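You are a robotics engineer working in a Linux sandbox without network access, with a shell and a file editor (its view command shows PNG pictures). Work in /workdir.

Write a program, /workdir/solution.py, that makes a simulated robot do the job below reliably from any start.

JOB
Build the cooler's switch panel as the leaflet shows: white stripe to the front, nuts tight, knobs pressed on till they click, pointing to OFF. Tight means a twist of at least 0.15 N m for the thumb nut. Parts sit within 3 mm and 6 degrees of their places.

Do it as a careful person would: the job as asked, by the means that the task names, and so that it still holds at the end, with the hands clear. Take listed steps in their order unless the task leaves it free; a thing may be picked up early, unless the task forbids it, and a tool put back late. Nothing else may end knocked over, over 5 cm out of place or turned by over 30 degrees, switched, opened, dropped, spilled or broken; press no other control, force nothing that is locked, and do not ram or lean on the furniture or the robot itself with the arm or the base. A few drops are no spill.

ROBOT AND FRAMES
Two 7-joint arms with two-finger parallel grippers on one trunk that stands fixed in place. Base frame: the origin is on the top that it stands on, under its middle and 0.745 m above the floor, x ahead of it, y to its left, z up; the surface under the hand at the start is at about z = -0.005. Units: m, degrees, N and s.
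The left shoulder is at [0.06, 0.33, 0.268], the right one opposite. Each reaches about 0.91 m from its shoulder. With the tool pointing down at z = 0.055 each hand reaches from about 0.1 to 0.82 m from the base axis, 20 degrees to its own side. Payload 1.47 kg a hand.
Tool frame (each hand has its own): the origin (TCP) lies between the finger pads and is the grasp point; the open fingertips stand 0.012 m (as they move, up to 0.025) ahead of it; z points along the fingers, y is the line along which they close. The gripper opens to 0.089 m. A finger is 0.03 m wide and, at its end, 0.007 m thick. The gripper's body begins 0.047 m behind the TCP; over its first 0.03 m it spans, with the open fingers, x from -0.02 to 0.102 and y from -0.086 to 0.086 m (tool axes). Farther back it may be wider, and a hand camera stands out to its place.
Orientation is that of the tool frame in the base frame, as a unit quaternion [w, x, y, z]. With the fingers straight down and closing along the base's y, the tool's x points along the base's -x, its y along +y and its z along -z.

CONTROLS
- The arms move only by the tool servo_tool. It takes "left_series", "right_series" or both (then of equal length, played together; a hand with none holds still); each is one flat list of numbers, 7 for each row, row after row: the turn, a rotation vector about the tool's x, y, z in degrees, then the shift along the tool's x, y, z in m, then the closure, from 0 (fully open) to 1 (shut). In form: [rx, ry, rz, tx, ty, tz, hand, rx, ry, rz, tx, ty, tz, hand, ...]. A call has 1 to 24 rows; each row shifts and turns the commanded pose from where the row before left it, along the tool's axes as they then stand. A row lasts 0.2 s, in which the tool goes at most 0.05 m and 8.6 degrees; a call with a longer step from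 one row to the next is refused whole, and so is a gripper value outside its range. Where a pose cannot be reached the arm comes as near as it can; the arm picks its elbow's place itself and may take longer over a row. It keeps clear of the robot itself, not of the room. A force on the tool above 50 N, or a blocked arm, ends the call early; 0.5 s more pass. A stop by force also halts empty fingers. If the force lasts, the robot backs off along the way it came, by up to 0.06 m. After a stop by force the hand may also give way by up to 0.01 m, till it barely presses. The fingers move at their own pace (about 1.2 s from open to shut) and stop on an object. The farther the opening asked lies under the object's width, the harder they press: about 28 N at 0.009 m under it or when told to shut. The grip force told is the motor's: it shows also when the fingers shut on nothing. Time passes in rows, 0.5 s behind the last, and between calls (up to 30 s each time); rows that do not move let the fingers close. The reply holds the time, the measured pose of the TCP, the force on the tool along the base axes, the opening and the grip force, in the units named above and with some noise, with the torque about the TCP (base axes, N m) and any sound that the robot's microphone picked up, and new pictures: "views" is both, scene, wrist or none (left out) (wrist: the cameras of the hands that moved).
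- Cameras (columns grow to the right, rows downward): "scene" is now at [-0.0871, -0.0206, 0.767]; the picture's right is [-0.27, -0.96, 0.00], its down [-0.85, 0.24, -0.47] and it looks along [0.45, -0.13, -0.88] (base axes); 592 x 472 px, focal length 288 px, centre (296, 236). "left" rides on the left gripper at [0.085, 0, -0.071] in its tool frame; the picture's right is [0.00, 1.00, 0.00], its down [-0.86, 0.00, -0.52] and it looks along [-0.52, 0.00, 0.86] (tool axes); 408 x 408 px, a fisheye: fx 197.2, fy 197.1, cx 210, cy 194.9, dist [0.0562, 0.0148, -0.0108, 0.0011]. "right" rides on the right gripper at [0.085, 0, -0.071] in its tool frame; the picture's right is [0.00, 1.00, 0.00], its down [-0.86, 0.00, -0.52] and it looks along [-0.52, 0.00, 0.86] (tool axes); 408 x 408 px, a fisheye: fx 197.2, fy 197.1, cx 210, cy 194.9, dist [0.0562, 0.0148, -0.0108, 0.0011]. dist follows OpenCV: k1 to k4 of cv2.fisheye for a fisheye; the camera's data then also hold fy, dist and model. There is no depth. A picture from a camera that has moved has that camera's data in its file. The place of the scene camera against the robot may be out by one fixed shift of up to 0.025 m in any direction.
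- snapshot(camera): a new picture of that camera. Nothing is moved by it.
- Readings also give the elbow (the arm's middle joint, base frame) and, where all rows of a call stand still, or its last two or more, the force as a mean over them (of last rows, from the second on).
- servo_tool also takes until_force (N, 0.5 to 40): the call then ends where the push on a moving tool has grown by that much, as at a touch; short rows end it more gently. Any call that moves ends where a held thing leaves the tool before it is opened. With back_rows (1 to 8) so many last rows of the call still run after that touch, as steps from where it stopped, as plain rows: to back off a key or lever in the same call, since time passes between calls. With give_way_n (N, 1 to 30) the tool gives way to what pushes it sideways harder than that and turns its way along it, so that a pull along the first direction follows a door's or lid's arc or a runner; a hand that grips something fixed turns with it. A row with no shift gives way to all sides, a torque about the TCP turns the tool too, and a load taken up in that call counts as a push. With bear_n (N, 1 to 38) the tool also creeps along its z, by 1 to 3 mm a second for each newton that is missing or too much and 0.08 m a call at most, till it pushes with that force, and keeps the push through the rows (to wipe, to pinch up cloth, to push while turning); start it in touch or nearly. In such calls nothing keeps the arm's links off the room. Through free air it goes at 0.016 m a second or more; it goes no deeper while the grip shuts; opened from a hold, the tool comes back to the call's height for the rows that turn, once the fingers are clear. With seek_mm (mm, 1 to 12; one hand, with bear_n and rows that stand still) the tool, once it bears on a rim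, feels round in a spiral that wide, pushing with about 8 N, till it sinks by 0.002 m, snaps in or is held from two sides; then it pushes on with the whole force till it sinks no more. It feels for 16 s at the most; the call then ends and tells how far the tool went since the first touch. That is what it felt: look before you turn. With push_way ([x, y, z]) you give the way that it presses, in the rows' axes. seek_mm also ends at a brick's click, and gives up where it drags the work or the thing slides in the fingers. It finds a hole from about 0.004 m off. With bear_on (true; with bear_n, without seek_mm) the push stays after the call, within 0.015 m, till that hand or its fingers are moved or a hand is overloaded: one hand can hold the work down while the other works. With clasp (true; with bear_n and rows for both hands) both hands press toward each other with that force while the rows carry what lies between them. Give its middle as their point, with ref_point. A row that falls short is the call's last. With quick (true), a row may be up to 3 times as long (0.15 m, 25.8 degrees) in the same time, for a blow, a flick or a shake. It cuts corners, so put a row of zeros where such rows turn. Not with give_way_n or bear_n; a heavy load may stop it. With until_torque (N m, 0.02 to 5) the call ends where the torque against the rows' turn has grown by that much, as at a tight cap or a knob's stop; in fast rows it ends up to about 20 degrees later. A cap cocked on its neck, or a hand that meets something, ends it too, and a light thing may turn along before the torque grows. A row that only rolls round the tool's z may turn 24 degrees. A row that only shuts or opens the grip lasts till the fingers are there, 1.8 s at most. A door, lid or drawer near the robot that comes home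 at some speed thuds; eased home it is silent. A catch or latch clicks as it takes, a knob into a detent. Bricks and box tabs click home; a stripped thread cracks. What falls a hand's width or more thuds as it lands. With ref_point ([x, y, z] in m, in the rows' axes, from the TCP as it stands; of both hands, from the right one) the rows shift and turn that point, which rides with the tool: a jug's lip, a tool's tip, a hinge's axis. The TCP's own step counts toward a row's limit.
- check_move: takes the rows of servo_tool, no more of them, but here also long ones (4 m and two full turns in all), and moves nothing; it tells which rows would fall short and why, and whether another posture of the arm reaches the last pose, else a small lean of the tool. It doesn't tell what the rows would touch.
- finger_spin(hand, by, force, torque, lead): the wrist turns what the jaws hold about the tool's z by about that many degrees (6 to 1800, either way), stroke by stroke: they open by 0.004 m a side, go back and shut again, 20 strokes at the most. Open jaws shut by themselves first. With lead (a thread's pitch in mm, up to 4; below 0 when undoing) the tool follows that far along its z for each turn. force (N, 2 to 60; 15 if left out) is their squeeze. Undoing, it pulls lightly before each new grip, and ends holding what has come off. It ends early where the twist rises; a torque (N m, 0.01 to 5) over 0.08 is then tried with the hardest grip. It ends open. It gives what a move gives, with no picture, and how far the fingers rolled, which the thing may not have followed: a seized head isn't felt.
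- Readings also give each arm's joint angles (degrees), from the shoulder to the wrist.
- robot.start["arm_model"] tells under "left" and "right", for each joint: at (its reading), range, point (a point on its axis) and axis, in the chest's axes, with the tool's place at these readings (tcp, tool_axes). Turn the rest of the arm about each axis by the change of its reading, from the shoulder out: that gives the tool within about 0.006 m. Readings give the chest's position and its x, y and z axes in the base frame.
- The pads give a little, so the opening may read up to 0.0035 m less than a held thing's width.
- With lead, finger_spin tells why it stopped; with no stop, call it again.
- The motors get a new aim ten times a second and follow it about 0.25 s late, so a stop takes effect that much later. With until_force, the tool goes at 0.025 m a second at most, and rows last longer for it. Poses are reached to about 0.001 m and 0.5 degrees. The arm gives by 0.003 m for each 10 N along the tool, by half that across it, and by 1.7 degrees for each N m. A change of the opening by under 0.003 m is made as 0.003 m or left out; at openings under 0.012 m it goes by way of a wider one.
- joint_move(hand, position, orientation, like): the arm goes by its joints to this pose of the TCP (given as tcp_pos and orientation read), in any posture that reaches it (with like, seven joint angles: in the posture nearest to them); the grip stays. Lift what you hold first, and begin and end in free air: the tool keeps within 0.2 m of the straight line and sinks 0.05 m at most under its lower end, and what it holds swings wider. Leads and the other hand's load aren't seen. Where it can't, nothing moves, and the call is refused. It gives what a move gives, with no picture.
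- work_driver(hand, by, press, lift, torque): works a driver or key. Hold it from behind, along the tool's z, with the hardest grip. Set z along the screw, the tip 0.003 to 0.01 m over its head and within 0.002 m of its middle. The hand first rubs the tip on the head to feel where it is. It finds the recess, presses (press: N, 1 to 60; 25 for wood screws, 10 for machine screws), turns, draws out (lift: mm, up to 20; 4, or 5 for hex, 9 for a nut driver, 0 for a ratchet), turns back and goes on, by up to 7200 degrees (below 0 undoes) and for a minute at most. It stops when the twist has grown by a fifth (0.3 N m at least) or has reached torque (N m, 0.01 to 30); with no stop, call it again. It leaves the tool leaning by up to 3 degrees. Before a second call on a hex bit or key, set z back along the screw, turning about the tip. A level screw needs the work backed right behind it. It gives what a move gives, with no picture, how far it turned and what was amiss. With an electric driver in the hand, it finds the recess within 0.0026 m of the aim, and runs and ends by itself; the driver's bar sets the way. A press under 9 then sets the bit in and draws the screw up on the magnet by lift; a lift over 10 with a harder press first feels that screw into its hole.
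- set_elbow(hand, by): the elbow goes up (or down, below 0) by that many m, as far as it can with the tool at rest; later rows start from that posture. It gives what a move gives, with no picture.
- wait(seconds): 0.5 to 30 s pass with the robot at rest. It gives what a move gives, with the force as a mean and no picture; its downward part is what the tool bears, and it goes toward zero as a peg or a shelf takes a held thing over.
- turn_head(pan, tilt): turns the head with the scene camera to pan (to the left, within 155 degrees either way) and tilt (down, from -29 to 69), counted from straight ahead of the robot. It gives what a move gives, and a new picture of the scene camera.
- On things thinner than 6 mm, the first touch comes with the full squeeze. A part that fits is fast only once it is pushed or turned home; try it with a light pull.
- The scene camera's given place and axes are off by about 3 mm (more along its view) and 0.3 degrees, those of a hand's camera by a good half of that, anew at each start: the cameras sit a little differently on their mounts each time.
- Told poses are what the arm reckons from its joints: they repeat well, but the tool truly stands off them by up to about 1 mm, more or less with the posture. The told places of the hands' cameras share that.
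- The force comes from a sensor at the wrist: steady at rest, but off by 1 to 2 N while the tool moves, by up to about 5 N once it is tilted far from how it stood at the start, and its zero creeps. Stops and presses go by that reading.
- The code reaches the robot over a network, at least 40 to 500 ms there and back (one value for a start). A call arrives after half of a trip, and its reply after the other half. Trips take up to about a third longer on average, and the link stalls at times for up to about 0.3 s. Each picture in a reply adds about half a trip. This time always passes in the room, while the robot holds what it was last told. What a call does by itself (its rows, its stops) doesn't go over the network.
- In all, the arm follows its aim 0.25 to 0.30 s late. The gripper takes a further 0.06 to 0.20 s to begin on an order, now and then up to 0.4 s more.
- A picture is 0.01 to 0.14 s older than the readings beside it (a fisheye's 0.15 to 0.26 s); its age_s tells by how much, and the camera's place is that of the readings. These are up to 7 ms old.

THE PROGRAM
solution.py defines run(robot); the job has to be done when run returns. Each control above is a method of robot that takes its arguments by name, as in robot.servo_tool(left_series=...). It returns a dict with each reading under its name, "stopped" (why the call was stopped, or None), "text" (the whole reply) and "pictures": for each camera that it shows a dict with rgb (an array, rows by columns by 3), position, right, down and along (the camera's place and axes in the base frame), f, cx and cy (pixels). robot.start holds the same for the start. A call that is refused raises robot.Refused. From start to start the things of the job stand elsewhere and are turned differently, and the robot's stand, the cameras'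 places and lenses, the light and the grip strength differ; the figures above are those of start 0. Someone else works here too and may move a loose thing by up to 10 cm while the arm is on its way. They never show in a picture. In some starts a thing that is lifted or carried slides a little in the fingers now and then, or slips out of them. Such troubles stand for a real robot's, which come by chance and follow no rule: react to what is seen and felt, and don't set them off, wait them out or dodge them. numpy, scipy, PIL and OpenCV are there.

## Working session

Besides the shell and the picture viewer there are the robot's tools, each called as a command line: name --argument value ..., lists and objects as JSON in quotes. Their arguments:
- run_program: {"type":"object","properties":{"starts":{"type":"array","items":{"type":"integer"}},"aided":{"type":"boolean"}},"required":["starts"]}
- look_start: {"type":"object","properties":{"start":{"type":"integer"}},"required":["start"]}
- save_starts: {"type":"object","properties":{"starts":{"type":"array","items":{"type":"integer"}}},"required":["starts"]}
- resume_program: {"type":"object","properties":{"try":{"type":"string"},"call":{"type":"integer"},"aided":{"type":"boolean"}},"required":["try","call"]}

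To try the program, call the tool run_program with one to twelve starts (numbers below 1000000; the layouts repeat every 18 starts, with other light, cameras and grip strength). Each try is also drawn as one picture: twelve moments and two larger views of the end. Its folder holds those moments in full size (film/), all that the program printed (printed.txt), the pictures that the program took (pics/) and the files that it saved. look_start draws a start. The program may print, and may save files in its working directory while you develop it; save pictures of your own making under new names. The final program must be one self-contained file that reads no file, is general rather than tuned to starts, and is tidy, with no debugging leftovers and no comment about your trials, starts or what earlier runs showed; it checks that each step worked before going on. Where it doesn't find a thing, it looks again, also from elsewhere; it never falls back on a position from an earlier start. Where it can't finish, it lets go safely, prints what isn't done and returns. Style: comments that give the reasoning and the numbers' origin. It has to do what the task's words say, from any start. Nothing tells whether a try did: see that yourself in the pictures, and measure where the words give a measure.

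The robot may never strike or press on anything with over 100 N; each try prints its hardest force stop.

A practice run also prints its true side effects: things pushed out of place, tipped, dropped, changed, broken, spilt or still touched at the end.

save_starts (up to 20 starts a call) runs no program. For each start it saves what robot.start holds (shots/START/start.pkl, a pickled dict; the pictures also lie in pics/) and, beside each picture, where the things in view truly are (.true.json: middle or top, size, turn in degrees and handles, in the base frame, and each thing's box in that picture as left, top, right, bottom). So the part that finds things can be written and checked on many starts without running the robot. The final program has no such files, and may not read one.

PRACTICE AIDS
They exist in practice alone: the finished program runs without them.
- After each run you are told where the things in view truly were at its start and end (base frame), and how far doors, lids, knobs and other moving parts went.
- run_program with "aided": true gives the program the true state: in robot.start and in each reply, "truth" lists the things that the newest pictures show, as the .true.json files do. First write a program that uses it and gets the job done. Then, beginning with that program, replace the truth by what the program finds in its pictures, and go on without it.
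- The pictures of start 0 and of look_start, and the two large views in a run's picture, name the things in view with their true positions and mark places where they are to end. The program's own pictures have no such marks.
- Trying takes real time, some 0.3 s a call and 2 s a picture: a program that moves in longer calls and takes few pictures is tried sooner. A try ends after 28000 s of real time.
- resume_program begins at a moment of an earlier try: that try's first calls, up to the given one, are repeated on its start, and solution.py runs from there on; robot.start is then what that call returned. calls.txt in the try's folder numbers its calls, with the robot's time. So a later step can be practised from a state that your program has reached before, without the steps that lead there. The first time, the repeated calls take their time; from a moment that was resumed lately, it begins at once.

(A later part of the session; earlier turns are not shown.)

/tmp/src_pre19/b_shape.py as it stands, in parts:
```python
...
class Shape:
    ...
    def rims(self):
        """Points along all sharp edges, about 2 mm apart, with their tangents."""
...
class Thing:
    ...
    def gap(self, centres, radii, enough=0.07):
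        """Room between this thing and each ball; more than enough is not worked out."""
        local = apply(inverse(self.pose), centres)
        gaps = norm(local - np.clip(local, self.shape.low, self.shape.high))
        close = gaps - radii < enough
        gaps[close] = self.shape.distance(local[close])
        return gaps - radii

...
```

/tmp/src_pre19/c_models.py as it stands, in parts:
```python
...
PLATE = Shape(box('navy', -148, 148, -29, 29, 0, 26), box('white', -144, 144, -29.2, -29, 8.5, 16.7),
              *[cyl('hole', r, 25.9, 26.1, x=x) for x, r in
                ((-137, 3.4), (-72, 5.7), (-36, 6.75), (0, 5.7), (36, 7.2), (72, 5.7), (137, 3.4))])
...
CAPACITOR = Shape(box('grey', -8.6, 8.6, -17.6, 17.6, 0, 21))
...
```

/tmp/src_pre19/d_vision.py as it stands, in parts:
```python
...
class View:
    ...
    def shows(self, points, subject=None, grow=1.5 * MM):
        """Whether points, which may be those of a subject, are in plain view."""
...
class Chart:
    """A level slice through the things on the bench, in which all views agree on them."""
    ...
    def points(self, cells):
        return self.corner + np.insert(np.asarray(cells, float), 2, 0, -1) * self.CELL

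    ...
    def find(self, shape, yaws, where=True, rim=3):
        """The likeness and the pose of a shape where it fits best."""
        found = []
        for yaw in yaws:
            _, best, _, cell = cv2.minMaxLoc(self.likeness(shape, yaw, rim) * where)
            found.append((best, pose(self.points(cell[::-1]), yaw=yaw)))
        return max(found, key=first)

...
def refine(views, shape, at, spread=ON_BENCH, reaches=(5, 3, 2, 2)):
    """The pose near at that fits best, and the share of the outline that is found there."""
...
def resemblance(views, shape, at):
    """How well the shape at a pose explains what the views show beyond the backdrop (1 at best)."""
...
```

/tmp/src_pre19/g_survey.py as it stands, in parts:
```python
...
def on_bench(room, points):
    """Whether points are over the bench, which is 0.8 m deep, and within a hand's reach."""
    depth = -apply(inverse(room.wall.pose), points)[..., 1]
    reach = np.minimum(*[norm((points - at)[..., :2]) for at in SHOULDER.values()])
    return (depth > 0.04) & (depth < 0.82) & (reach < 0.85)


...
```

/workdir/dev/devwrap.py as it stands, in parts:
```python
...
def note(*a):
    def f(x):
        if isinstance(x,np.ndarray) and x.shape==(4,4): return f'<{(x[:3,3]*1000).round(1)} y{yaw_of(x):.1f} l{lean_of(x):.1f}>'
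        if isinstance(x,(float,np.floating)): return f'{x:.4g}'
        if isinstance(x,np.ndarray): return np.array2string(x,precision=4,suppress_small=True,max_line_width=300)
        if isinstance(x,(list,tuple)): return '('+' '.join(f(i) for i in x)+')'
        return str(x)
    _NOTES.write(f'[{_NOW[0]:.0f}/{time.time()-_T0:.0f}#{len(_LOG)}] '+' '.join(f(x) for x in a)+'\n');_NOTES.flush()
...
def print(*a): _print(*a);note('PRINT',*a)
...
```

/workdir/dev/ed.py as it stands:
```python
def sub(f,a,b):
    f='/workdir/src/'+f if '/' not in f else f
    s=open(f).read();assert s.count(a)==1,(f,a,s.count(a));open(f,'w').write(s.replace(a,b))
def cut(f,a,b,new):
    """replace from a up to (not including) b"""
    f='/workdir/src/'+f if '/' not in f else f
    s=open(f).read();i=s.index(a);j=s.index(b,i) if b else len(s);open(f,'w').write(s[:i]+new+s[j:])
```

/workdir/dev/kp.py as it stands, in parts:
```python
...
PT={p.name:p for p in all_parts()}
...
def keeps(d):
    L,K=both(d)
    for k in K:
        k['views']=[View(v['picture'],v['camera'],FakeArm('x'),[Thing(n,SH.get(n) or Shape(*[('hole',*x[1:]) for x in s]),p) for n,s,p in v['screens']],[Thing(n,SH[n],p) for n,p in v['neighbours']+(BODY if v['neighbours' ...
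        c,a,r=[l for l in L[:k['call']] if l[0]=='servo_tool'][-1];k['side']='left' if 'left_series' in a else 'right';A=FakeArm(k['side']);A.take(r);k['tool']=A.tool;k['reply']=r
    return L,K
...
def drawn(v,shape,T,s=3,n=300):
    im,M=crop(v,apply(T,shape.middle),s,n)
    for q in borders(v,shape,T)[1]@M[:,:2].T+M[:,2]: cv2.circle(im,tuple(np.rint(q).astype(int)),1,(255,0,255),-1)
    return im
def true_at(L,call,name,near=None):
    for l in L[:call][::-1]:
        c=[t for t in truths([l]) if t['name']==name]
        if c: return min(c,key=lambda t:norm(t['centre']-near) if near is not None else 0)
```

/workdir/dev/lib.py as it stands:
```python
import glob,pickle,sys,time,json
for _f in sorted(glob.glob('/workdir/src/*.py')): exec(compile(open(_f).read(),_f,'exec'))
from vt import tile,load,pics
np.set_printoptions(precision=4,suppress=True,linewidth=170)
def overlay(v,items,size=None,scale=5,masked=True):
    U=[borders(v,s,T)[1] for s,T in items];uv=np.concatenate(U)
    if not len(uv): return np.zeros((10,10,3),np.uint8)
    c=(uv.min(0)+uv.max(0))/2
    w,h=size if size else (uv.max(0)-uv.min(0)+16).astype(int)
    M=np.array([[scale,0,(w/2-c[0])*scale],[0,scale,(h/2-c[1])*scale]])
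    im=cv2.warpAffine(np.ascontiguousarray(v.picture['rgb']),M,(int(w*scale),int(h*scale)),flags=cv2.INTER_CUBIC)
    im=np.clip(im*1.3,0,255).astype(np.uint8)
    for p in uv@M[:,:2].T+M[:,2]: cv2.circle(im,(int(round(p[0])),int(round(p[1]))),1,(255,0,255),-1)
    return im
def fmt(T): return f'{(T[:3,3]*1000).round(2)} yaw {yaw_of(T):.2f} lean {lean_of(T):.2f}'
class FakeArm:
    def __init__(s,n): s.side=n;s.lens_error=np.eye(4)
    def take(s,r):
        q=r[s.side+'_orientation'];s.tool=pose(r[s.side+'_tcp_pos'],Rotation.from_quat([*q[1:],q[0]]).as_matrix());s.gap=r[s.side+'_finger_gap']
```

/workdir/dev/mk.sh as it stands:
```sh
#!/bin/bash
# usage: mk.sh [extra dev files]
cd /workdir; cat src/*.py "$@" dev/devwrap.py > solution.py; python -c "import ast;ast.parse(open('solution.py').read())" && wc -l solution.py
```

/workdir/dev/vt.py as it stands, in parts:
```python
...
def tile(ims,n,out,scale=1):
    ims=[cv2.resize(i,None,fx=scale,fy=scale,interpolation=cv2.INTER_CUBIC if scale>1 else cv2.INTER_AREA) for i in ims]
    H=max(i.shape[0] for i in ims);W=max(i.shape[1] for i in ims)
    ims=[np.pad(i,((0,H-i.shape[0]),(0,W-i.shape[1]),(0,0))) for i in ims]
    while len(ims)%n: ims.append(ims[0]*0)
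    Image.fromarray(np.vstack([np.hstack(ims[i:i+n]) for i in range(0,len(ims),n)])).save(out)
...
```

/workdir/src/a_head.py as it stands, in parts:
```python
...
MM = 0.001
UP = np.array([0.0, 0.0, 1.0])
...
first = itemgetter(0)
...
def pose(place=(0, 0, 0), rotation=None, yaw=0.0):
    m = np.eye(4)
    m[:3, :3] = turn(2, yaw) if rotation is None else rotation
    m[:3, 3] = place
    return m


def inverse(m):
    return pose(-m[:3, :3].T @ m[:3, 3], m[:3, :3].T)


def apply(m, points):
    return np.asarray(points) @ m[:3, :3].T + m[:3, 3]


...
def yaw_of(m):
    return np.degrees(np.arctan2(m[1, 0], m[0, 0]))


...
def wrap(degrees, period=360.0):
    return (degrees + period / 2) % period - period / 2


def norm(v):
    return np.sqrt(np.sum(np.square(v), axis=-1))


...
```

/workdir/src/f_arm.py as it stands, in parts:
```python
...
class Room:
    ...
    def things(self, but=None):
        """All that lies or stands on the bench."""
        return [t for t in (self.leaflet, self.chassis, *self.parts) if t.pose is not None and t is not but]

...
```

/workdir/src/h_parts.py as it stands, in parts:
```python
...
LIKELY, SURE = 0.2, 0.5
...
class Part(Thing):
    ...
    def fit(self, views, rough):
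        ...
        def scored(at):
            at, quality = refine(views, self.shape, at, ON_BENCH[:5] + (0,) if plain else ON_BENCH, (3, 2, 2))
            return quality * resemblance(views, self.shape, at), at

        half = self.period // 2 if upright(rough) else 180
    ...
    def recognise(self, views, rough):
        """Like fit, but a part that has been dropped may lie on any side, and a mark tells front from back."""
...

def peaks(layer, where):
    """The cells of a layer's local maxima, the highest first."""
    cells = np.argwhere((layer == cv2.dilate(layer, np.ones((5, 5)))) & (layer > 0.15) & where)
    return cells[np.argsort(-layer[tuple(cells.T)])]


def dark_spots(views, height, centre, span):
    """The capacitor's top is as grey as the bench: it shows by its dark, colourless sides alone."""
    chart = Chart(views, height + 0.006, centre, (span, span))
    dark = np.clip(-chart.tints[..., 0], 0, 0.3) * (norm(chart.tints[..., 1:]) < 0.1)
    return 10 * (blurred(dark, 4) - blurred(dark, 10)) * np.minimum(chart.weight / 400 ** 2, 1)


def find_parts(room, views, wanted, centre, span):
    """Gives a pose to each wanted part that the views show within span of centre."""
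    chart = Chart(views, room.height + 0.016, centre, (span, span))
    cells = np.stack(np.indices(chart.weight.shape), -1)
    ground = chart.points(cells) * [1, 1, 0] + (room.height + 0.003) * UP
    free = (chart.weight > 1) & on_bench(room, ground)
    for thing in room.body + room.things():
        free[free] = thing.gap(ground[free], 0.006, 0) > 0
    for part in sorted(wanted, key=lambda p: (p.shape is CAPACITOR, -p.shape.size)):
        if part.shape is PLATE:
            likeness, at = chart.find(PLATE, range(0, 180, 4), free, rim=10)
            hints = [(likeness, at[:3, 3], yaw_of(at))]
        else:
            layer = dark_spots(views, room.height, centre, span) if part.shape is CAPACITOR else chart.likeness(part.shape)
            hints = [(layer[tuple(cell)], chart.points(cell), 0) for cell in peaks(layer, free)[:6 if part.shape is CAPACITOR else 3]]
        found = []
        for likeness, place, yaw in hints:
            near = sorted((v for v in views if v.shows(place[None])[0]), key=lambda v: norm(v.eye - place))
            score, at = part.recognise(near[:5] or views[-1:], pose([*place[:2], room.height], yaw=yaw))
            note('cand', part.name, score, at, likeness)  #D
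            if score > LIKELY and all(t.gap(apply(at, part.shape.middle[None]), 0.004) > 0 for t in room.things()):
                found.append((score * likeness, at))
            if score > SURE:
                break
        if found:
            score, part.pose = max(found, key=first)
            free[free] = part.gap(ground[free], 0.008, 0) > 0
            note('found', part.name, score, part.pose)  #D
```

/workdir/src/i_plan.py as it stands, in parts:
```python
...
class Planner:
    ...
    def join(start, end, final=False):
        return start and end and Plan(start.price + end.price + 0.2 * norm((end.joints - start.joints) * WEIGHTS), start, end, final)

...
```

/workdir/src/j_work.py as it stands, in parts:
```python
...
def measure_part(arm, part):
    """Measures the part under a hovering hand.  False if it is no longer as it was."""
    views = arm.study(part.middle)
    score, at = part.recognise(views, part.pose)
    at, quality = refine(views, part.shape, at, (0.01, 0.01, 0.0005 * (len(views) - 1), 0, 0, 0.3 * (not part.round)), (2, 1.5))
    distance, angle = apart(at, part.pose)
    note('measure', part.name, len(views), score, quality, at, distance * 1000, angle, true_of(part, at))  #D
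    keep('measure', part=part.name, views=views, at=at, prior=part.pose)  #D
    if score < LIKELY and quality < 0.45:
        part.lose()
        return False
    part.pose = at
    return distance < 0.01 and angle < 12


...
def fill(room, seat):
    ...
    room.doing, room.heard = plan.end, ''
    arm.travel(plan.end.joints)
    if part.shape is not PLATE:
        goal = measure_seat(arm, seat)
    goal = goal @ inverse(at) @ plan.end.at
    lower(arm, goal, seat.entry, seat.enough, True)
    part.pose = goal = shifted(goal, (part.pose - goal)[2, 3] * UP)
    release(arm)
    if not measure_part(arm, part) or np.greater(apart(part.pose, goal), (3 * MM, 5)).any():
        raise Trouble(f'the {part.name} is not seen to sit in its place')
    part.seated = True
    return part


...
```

View /tmp/a.png

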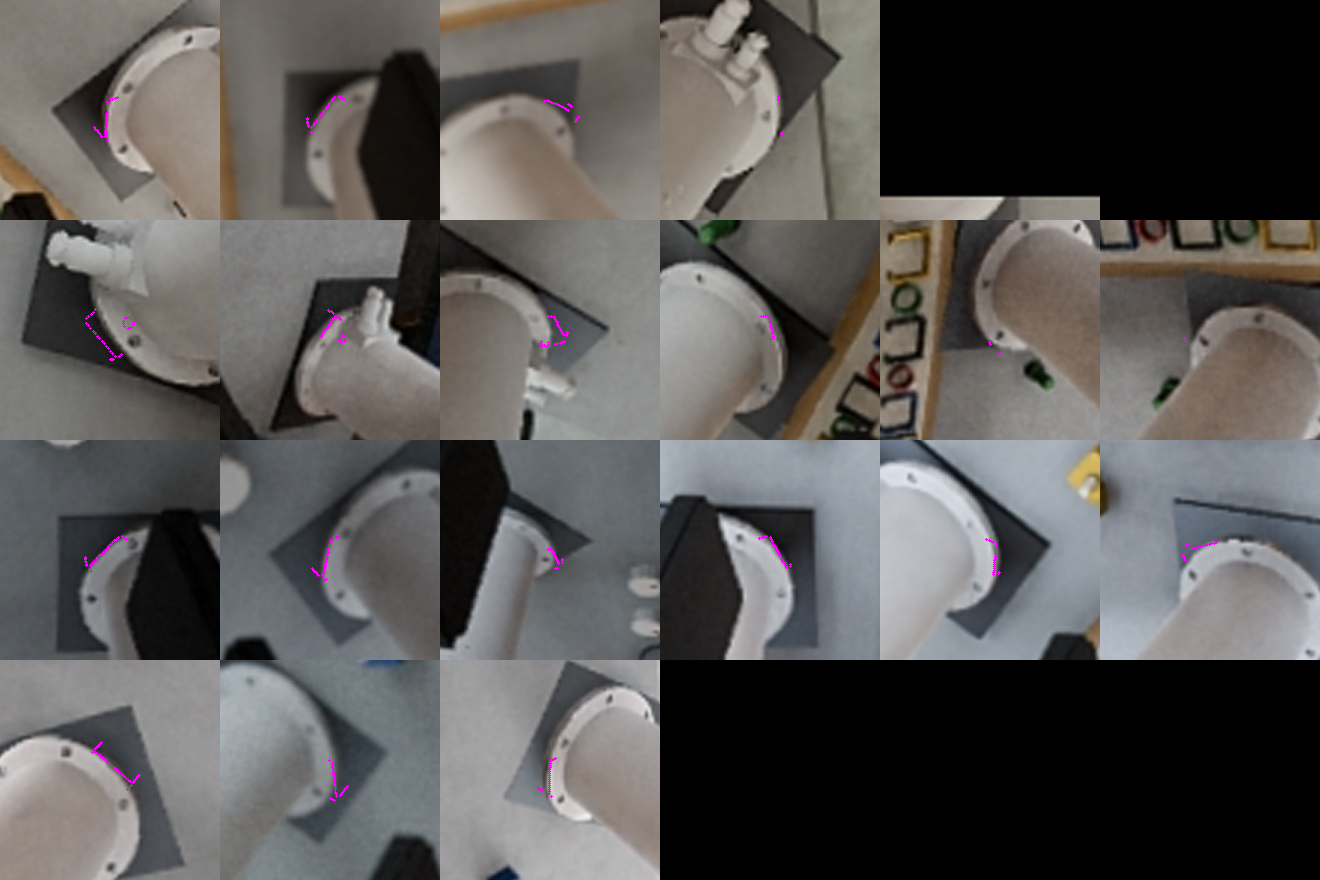

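```bash
cd /workdir/dev && python - <<'E'
from ed import *
sub('h_parts.py','''def peaks(layer, where):
    """The cells of a layer's local maxima, the highest first."""
    cells = np.argwhere((layer == cv2.dilate(layer, np.ones((5, 5)))) & (layer > 0.15) & where)
    return cells[np.argsort(-layer[tuple(cells.T)])]''','''def peaks(layer, trust):
    """A layer's local maxima, weighted with the trust in each cell: heights and cells, the highest first."""
    cells = np.argwhere((layer == cv2.dilate(layer, np.ones((5, 5)))) & (layer > 0.15) & (trust > 0))
    return sorted(zip((layer * trust)[tuple(cells.T)], cells), key=first, reverse=True)''')
cut('h_parts.py','def find_parts',None,'''def find_parts(room, views, wanted, centre, span):
    """Gives a pose to each wanted part that the views show within span of centre."""
    chart = Chart(views, room.height + 0.016, centre, (span, span))
    ground = chart.points(np.stack(np.indices(chart.weight.shape), -1)) - 0.013 * UP
    trust = 1.0 * (chart.weight > 1) * on_bench(room, ground)
    for thing in room.body + room.things():
        trust *= thing.gap(ground, 0.006, 0) > 0
    for footplate in room.footplates:  # Their dark corners look like dark parts.
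        trust[footplate.gap(ground, 0.01, 0) < 0] *= 0.25
    for part in sorted(wanted, key=lambda p: (p.shape is CAPACITOR, -p.shape.size)):
        if part.shape is PLATE:
            likeness, at = chart.find(PLATE, range(0, 180, 4), trust > 0, rim=10)
            hints = [(likeness, at[:3, 3], yaw_of(at))]
        else:
            layer = dark_spots(views, room.height, centre, span) if part.shape is CAPACITOR else chart.likeness(part.shape)
            hints = [(likeness, chart.points(cell), 0) for likeness, cell in peaks(layer, trust)[:8]]
        found = []
        for likeness, place, yaw in hints:
            if found and (found[-1][1] > SURE or likeness * 0.7 < max(found, key=first)[0]):
                break
            near = sorted((v for v in views if v.shows(place[None])[0]), key=lambda v: norm(v.eye - place))
            score, at = part.recognise(near[:5] or views[-1:], pose([*place[:2], room.height], yaw=yaw))
            rim = apply(at, part.shape.rims()[0])
            if min(thing.gap(rim, 0).min() for thing in room.body + room.things()) > -5 * MM: note('cand', part.name, score, at, likeness)  #D
            if score > LIKELY and min(thing.gap(rim, 0).min() for thing in room.body + room.things()) > -5 * MM:
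                found.append((score * likeness, score, at))
        if found:
            part.pose = max(found, key=first)[2]
            trust *= part.gap(ground, 0.008, 0) > 0
            note('found', part.name, max(found, key=first)[1], part.pose)  #D
''')
E
time python t8.py 2>&1 | cut -c1-200
```

```text
2 11.3 dz -0.8 yel 0.6/0 bla 0.7/-0 blu 0.8/-1 fus 0.8 pil 0.5 cap 0.2/-0 fac 0.3/-0 thu 0.7 thu 0.9 poi 0.7/-4 poi 0.7/-5 poi 0.8/-4 caprank [0]
0 12.5 dz -1.3 yel 0.7/0 bla 0.6/-1 blu 0.9/1 fus 0.2 pil 0.4 cap 0.2/0 fac 0.6/0 thu 0.2 thu 0.1 poi 1.0/-3 poi 0.2/3 poi 0.6/0 caprank [0]
3 12.9 dz -1.5 yel 0.1/0 bla 0.5/-0 blu 0.7/-0 fus 0.8 pil 0.6 cap 0.6/-0 fac 0.4/-0 thu 0.5 thu 0.5 poi 0.9/-1 poi 1.3/-4 poi 0.7/-1 caprank [0]
1 15.4 dz -1.0 yel 1.0/-1 bla 1.4/0 blu 0.6/-0 fus 1.4 pil 1.3 cap 999.0 fac 0.9/-0 thu 0.3 thu 0.8 poi 0.8/0 poi 0.7/0 poi 1.4/-4 caprank []
5 14.5 dz -1.1 yel 0.9/1 bla 0.9/1 blu 0.2/0 fus 0.3 pil 1.0 cap 1.4/-2 fac 0.8/0 thu 0.8 thu 0.5 poi 1.0/-3 poi 0.6/2 poi 0.6/0 caprank [0]
7 15.6 dz -1.4 yel 1.1/1 bla 0.7/-3 blu 0.5/1 fus 0.4 pil 0.7 cap 0.8/3 fac 0.9/-0 thu 1.1 thu 0.5 poi 0.8/-1 poi 1.9/-5 poi 1.0/2 caprank [0]
6 9.9 dz -0.7 yel 1.4/3 bla 2.0/-0 blu 1.8/-1 fus 2.5 pil 1.4 cap 1.7/-0 fac 1.1/0 thu 1.2 thu 0.9 poi 0.6/0 poi 0.6/1 poi 0.4/-3 caprank [0]
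8 17.8 dz -1.5 yel 0.8/1 bla 1.1/6 blu 1.4/-1 fus 0.7 pil 0.9 cap 0.9/-0 fac 0.8/0 thu 1.0 thu 3.0 poi 0.3/-3 poi 0.4/1 poi 0.9/2 caprank [0]
9 11.6 dz -1.7 yel 0.6/-1 bla 0.2/-1 blu 0.6/-0 fus 0.4 pil 0.2 cap 0.5/0 fac 1.2/0 thu 1.2 thu 0.7 poi 0.5/-4 poi 0.2/-4 poi 1.0/-1 caprank [0]
10 14.3 dz -2.1 yel 0.7/0 bla 0.4/1 blu 0.7/0 fus 1.3 pil 1.4 cap 0.4/-2 fac 0.8/0 thu 0.9 thu 0.8 poi 0.5/-3 poi 0.7/0 poi 0.6/-1 caprank [0]
11 17.7 dz -2.9 yel 0.9/-6 bla 0.6/0 blu 1.3/-0 fus 0.4 pil 1.2 cap 0.5/1 fac 0.5/0 thu 0.5 thu 0.7 poi 1.2/-5 poi 1.1/0 poi 0.9/-2 caprank [0]
14 14.9 dz -1.7 yel 0.9/-1 bla 1.1/-1 blu 0.7/1 fus 0.9 pil 0.7 cap 1.3/1 fac 0.2/-0 thu 0.7 thu 0.9 poi 0.7/-5 poi 0.8/0 poi 0.6/-0 caprank [0]
13 16.4 dz -1.3 yel 0.5/0 bla 2.0/-1 blu 0.7/2 fus 0.7 pil 0.5 cap 1.2/1 fac 0.7/0 thu 0.9 thu 1.2 poi 1.0/-0 poi 1.6/1 poi 1.4/1 caprank [0]
15 11.1 dz -1.2 yel 0.6/0 bla 0.6/1 blu 0.4/1 fus 0.6 pil 0.8 cap 0.2/2 fac 0.2/-0 thu 0.3 thu 0.3 poi 1.7/-4 poi 1.0/-2 poi 0.9/-3 caprank [0]
16 12.1 dz -0.7 yel 1.0/1 bla 0.8/-0 blu 1.1/-1 fus 1.2 pil 0.8 cap 0.2/1 fac 0.4/-0 thu 0.4 thu 0.3 poi 0.8/1 poi 0.8/-4 poi 0.7/-2 caprank [0]
17 11.3 dz -1.2 yel 1.2/0 bla 0.6/-1 blu 1.4/-0 fus 0.7 pil 0.2 cap 1.9/-1 fac 1.0/1 thu 0.7 thu 0.7 poi 0.5/1 poi 0.9/0 poi 1.0/2 caprank [0]
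face plate true [0.31 0.31 0.35 0.57 0.7 ] false [0 0 0]
yellow switch true [0.48 0.55 0.57 0.67 0.72] false [0.   0.08 0.13]
black switch true [0.53 0.55 0.57 0.72 0.73] false [0.07 0.14 0.18]
blue switch true [0.51 0.54 0.55 0.67 0.69] false [0 0 0]
pointer knob true [0.41 0.41 0.44 0.62 0.67] false [0 0 0]
fuse holder true [0.55 0.59 0.64 0.78 0.81] false [0.   0.05 0.16]
pilot lamp true [0.48 0.56 0.63 0.78 0.8 ] false [0 0 0]
thumb nut true [0.38 0.51 0.51 0.77 0.83] false [0 0 0]
capacitor true [0.26 0.33 0.33 0.53 0.59] false [0.14 0.16 0.16]
real	2m44.814s
user	5m6.679s
sys	0m3.759s
```

```bash
cd /workdir/dev && cat > t41.py <<'E'
from kp import *
import sys
for d in sorted(glob.glob('/workdir/runs/013*')):
    L,K=keeps(d.split('/')[-1]);out=[]
    for k in [k for k in K if k['part']=='capacitor' and k['tag'] in('measure','released')][:3]:
        p=PT['capacitor'];s,at=p.recognise(k['views'],k.get('prior',k['at']));at,q=refine(k['views'],p.shape,at,(0.01,0.01,0.0005,0,0,0.3),(2,1.5));t=true_at(L,k['call'],'capacitor')['T']
        out.append(f"{k['tag'][0]} s{s:.2f} q{q:.2f} e{norm((t-at)[:2,3])*1000:.1f} y{wrap(yaw_of(t)-yaw_of(at),180):.1f}")
    if out: print(d[-7:],' | '.join(out))
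E
python t41.py; python t12.py 27 7; ./mk.sh
```

```text
start20 m s0.19 q0.67 e0.4 y0.3 | m s0.27 q0.68 e0.6 y0.8 | m s0.21 q0.69 e0.4 y0.8
start21 m s0.19 q0.55 e1.2 y0.5 | m s0.20 q0.61 e1.4 y-0.2 | m s0.15 q0.58 e1.8 y2.0
start22 m s0.21 q0.51 e1.9 y0.0 | r s0.27 q0.58 e2.6 y0.3
start24 m s0.05 q0.69 e0.9 y-0.1 | m s0.06 q0.72 e1.0 y-0.1
start31 m s0.02 q0.70 e0.8 y0.0 | m s0.02 q0.70 e1.1 y0.2 | m s0.02 q0.62 e1.1 y0.3
start34 m s0.43 q0.73 e2.0 y-0.4 | r s0.24 q0.44 e3.4 y-0.0
start35 m s0.32 q0.82 e0.8 y0.5 | m s0.03 q0.32 e4.6 y16.6 | m s0.34 q0.80 e0.6 y0.3
27 18s m39 . . blu:R156p-15 . . . . . . . . poi:L337p15(4s)>R40
7 23s m46 . bla:R504p37!2R550p37>L130 . . pil:R251p15 . . . . . . .
1952 solution.py
```

```bash
cd /workdir/dev && python - <<'E'
from ed import *
sub('h_parts.py',"""            return quality * resemblance(views, self.shape, at), at
""","""            # The capacitor has next to no colour of its own, so good edges alone will do for it.
            return quality * max(resemblance(views, self.shape, at), quality * (self.shape is CAPACITOR)), at
""")
sub('j_work.py',"    if score < LIKELY and quality < 0.45:","    if score < LIKELY * 0.75:  # At a known place less will do.")
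E
python t41.py;  python t8.py 2>&1 | cut -c1-200 | sed -E 's/.*(cap [^ ]+).*/\1/' | tr '\n' ';' | cut -c1-900; ./mk.sh
```

```text
start20 m s0.48 q0.70 e0.6 y0.3 | m s0.56 q0.75 e0.9 y0.6 | m s0.50 q0.71 e0.6 y0.7
start21 m s0.32 q0.55 e1.2 y0.6 | m s0.42 q0.61 e1.4 y-0.2 | m s0.30 q0.58 e1.8 y2.0
start22 m s0.26 q0.51 e1.9 y0.0 | r s0.27 q0.58 e2.6 y0.3
start24 m s0.48 q0.69 e0.9 y-0.1 | m s0.53 q0.72 e1.0 y-0.1
start31 m s0.50 q0.70 e0.8 y0.1 | m s0.50 q0.70 e1.1 y0.2 | m s0.40 q0.62 e1.1 y0.3
start34 m s0.53 q0.73 e2.0 y-0.3 | r s0.24 q0.44 e3.4 y-0.0
start35 m s0.67 q0.82 e0.8 y0.5 | m s0.40 q0.69 e0.5 y-0.3 | m s0.64 q0.80 e0.6 y0.3
cap 0.4/-1;cap 0.2/-0;cap 0.6/-0;cap 999.0;cap 1.4/-2;cap 0.8/3;cap 1.7/-0;cap 0.9/-1;cap 0.5/0;cap 0.5/1;cap 0.4/-2;cap 1.1/1;cap 1.3/1;cap 0.2/0;cap 0.2/2;cap 1.9/-1;face plate true [0.31 0.31 0.35 0.57 0.7 ] false [0 0 0];yellow switch true [0.48 0.55 0.57 0.67 0.72] false [0.   0.08 0.13];black switch true [0.53 0.55 0.57 0.72 0.73] false [0.07 0.14 0.18];blue switch true [0.51 0.54 0.55 0.67 0.69] false [0 0 0];pointer knob true [0.41 0.41 0.44 0.62 0.67] false [0 0 0];fuse holder true [0.55 0.59 0.64 0.78 0.81] false [0.   0.05 0.16];pilot lamp true [0.48 0.56 0.63 0.78 0.8 ] false [0 0 0];thumb nut true [0.38 0.51 0.51 0.77 0.83] false [0 0 0];capacitor true [0.26 0.4  0.48 0.68 0.82] false [0.01 0.08 0.16];
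1953 solution.py
```

```bash
cd /workdir/dev && python - <<'E'
from kp import *
ims=[]
for n in (22,34):
    L,K=keeps(f'013_start{n}')
    k=[k for k in K if k['part']=='capacitor' and k['tag']=='released'][0]
    p=PT['capacitor'];s,at=p.recognise(k['views'],k['at']);at,q=refine(k['views'],p.shape,at,(0.01,0.01,0.0005,0,0,0.3),(2,1.5));print(fmt(inverse(k['at'])@at))
    ims+=[drawn(v,p.shape,at,4,330) for v in k['views']]
tile(ims,4,'/tmp/a.png')
E
```

```text
[1.08 1.31 1.16] yaw -0.04 lean 0.00
[-0.25 -2.03  0.51] yaw -0.66 lean 0.00
```

View /tmp/a.png

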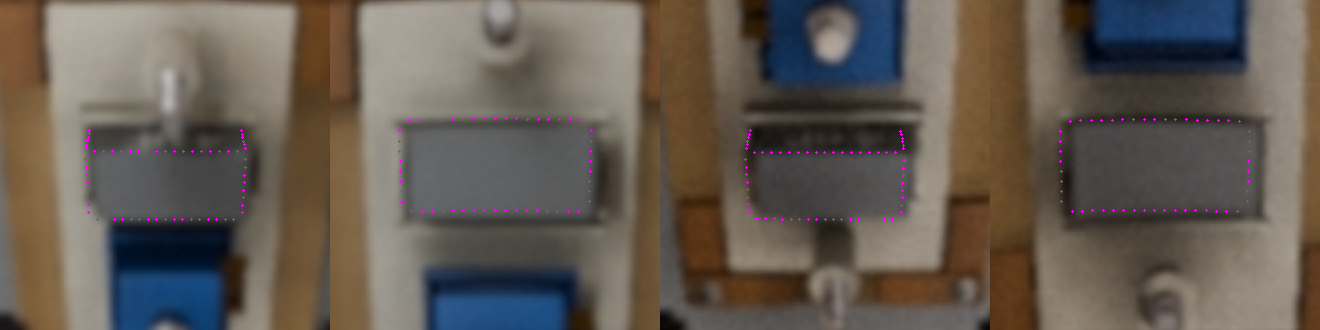

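```bash
cd /workdir/dev && python - <<'E'
from ed import *
sub('j_work.py',"(3 * MM, 5)","(4 * MM, 5)")
E
./mk.sh
```

```text
1953 solution.py
```

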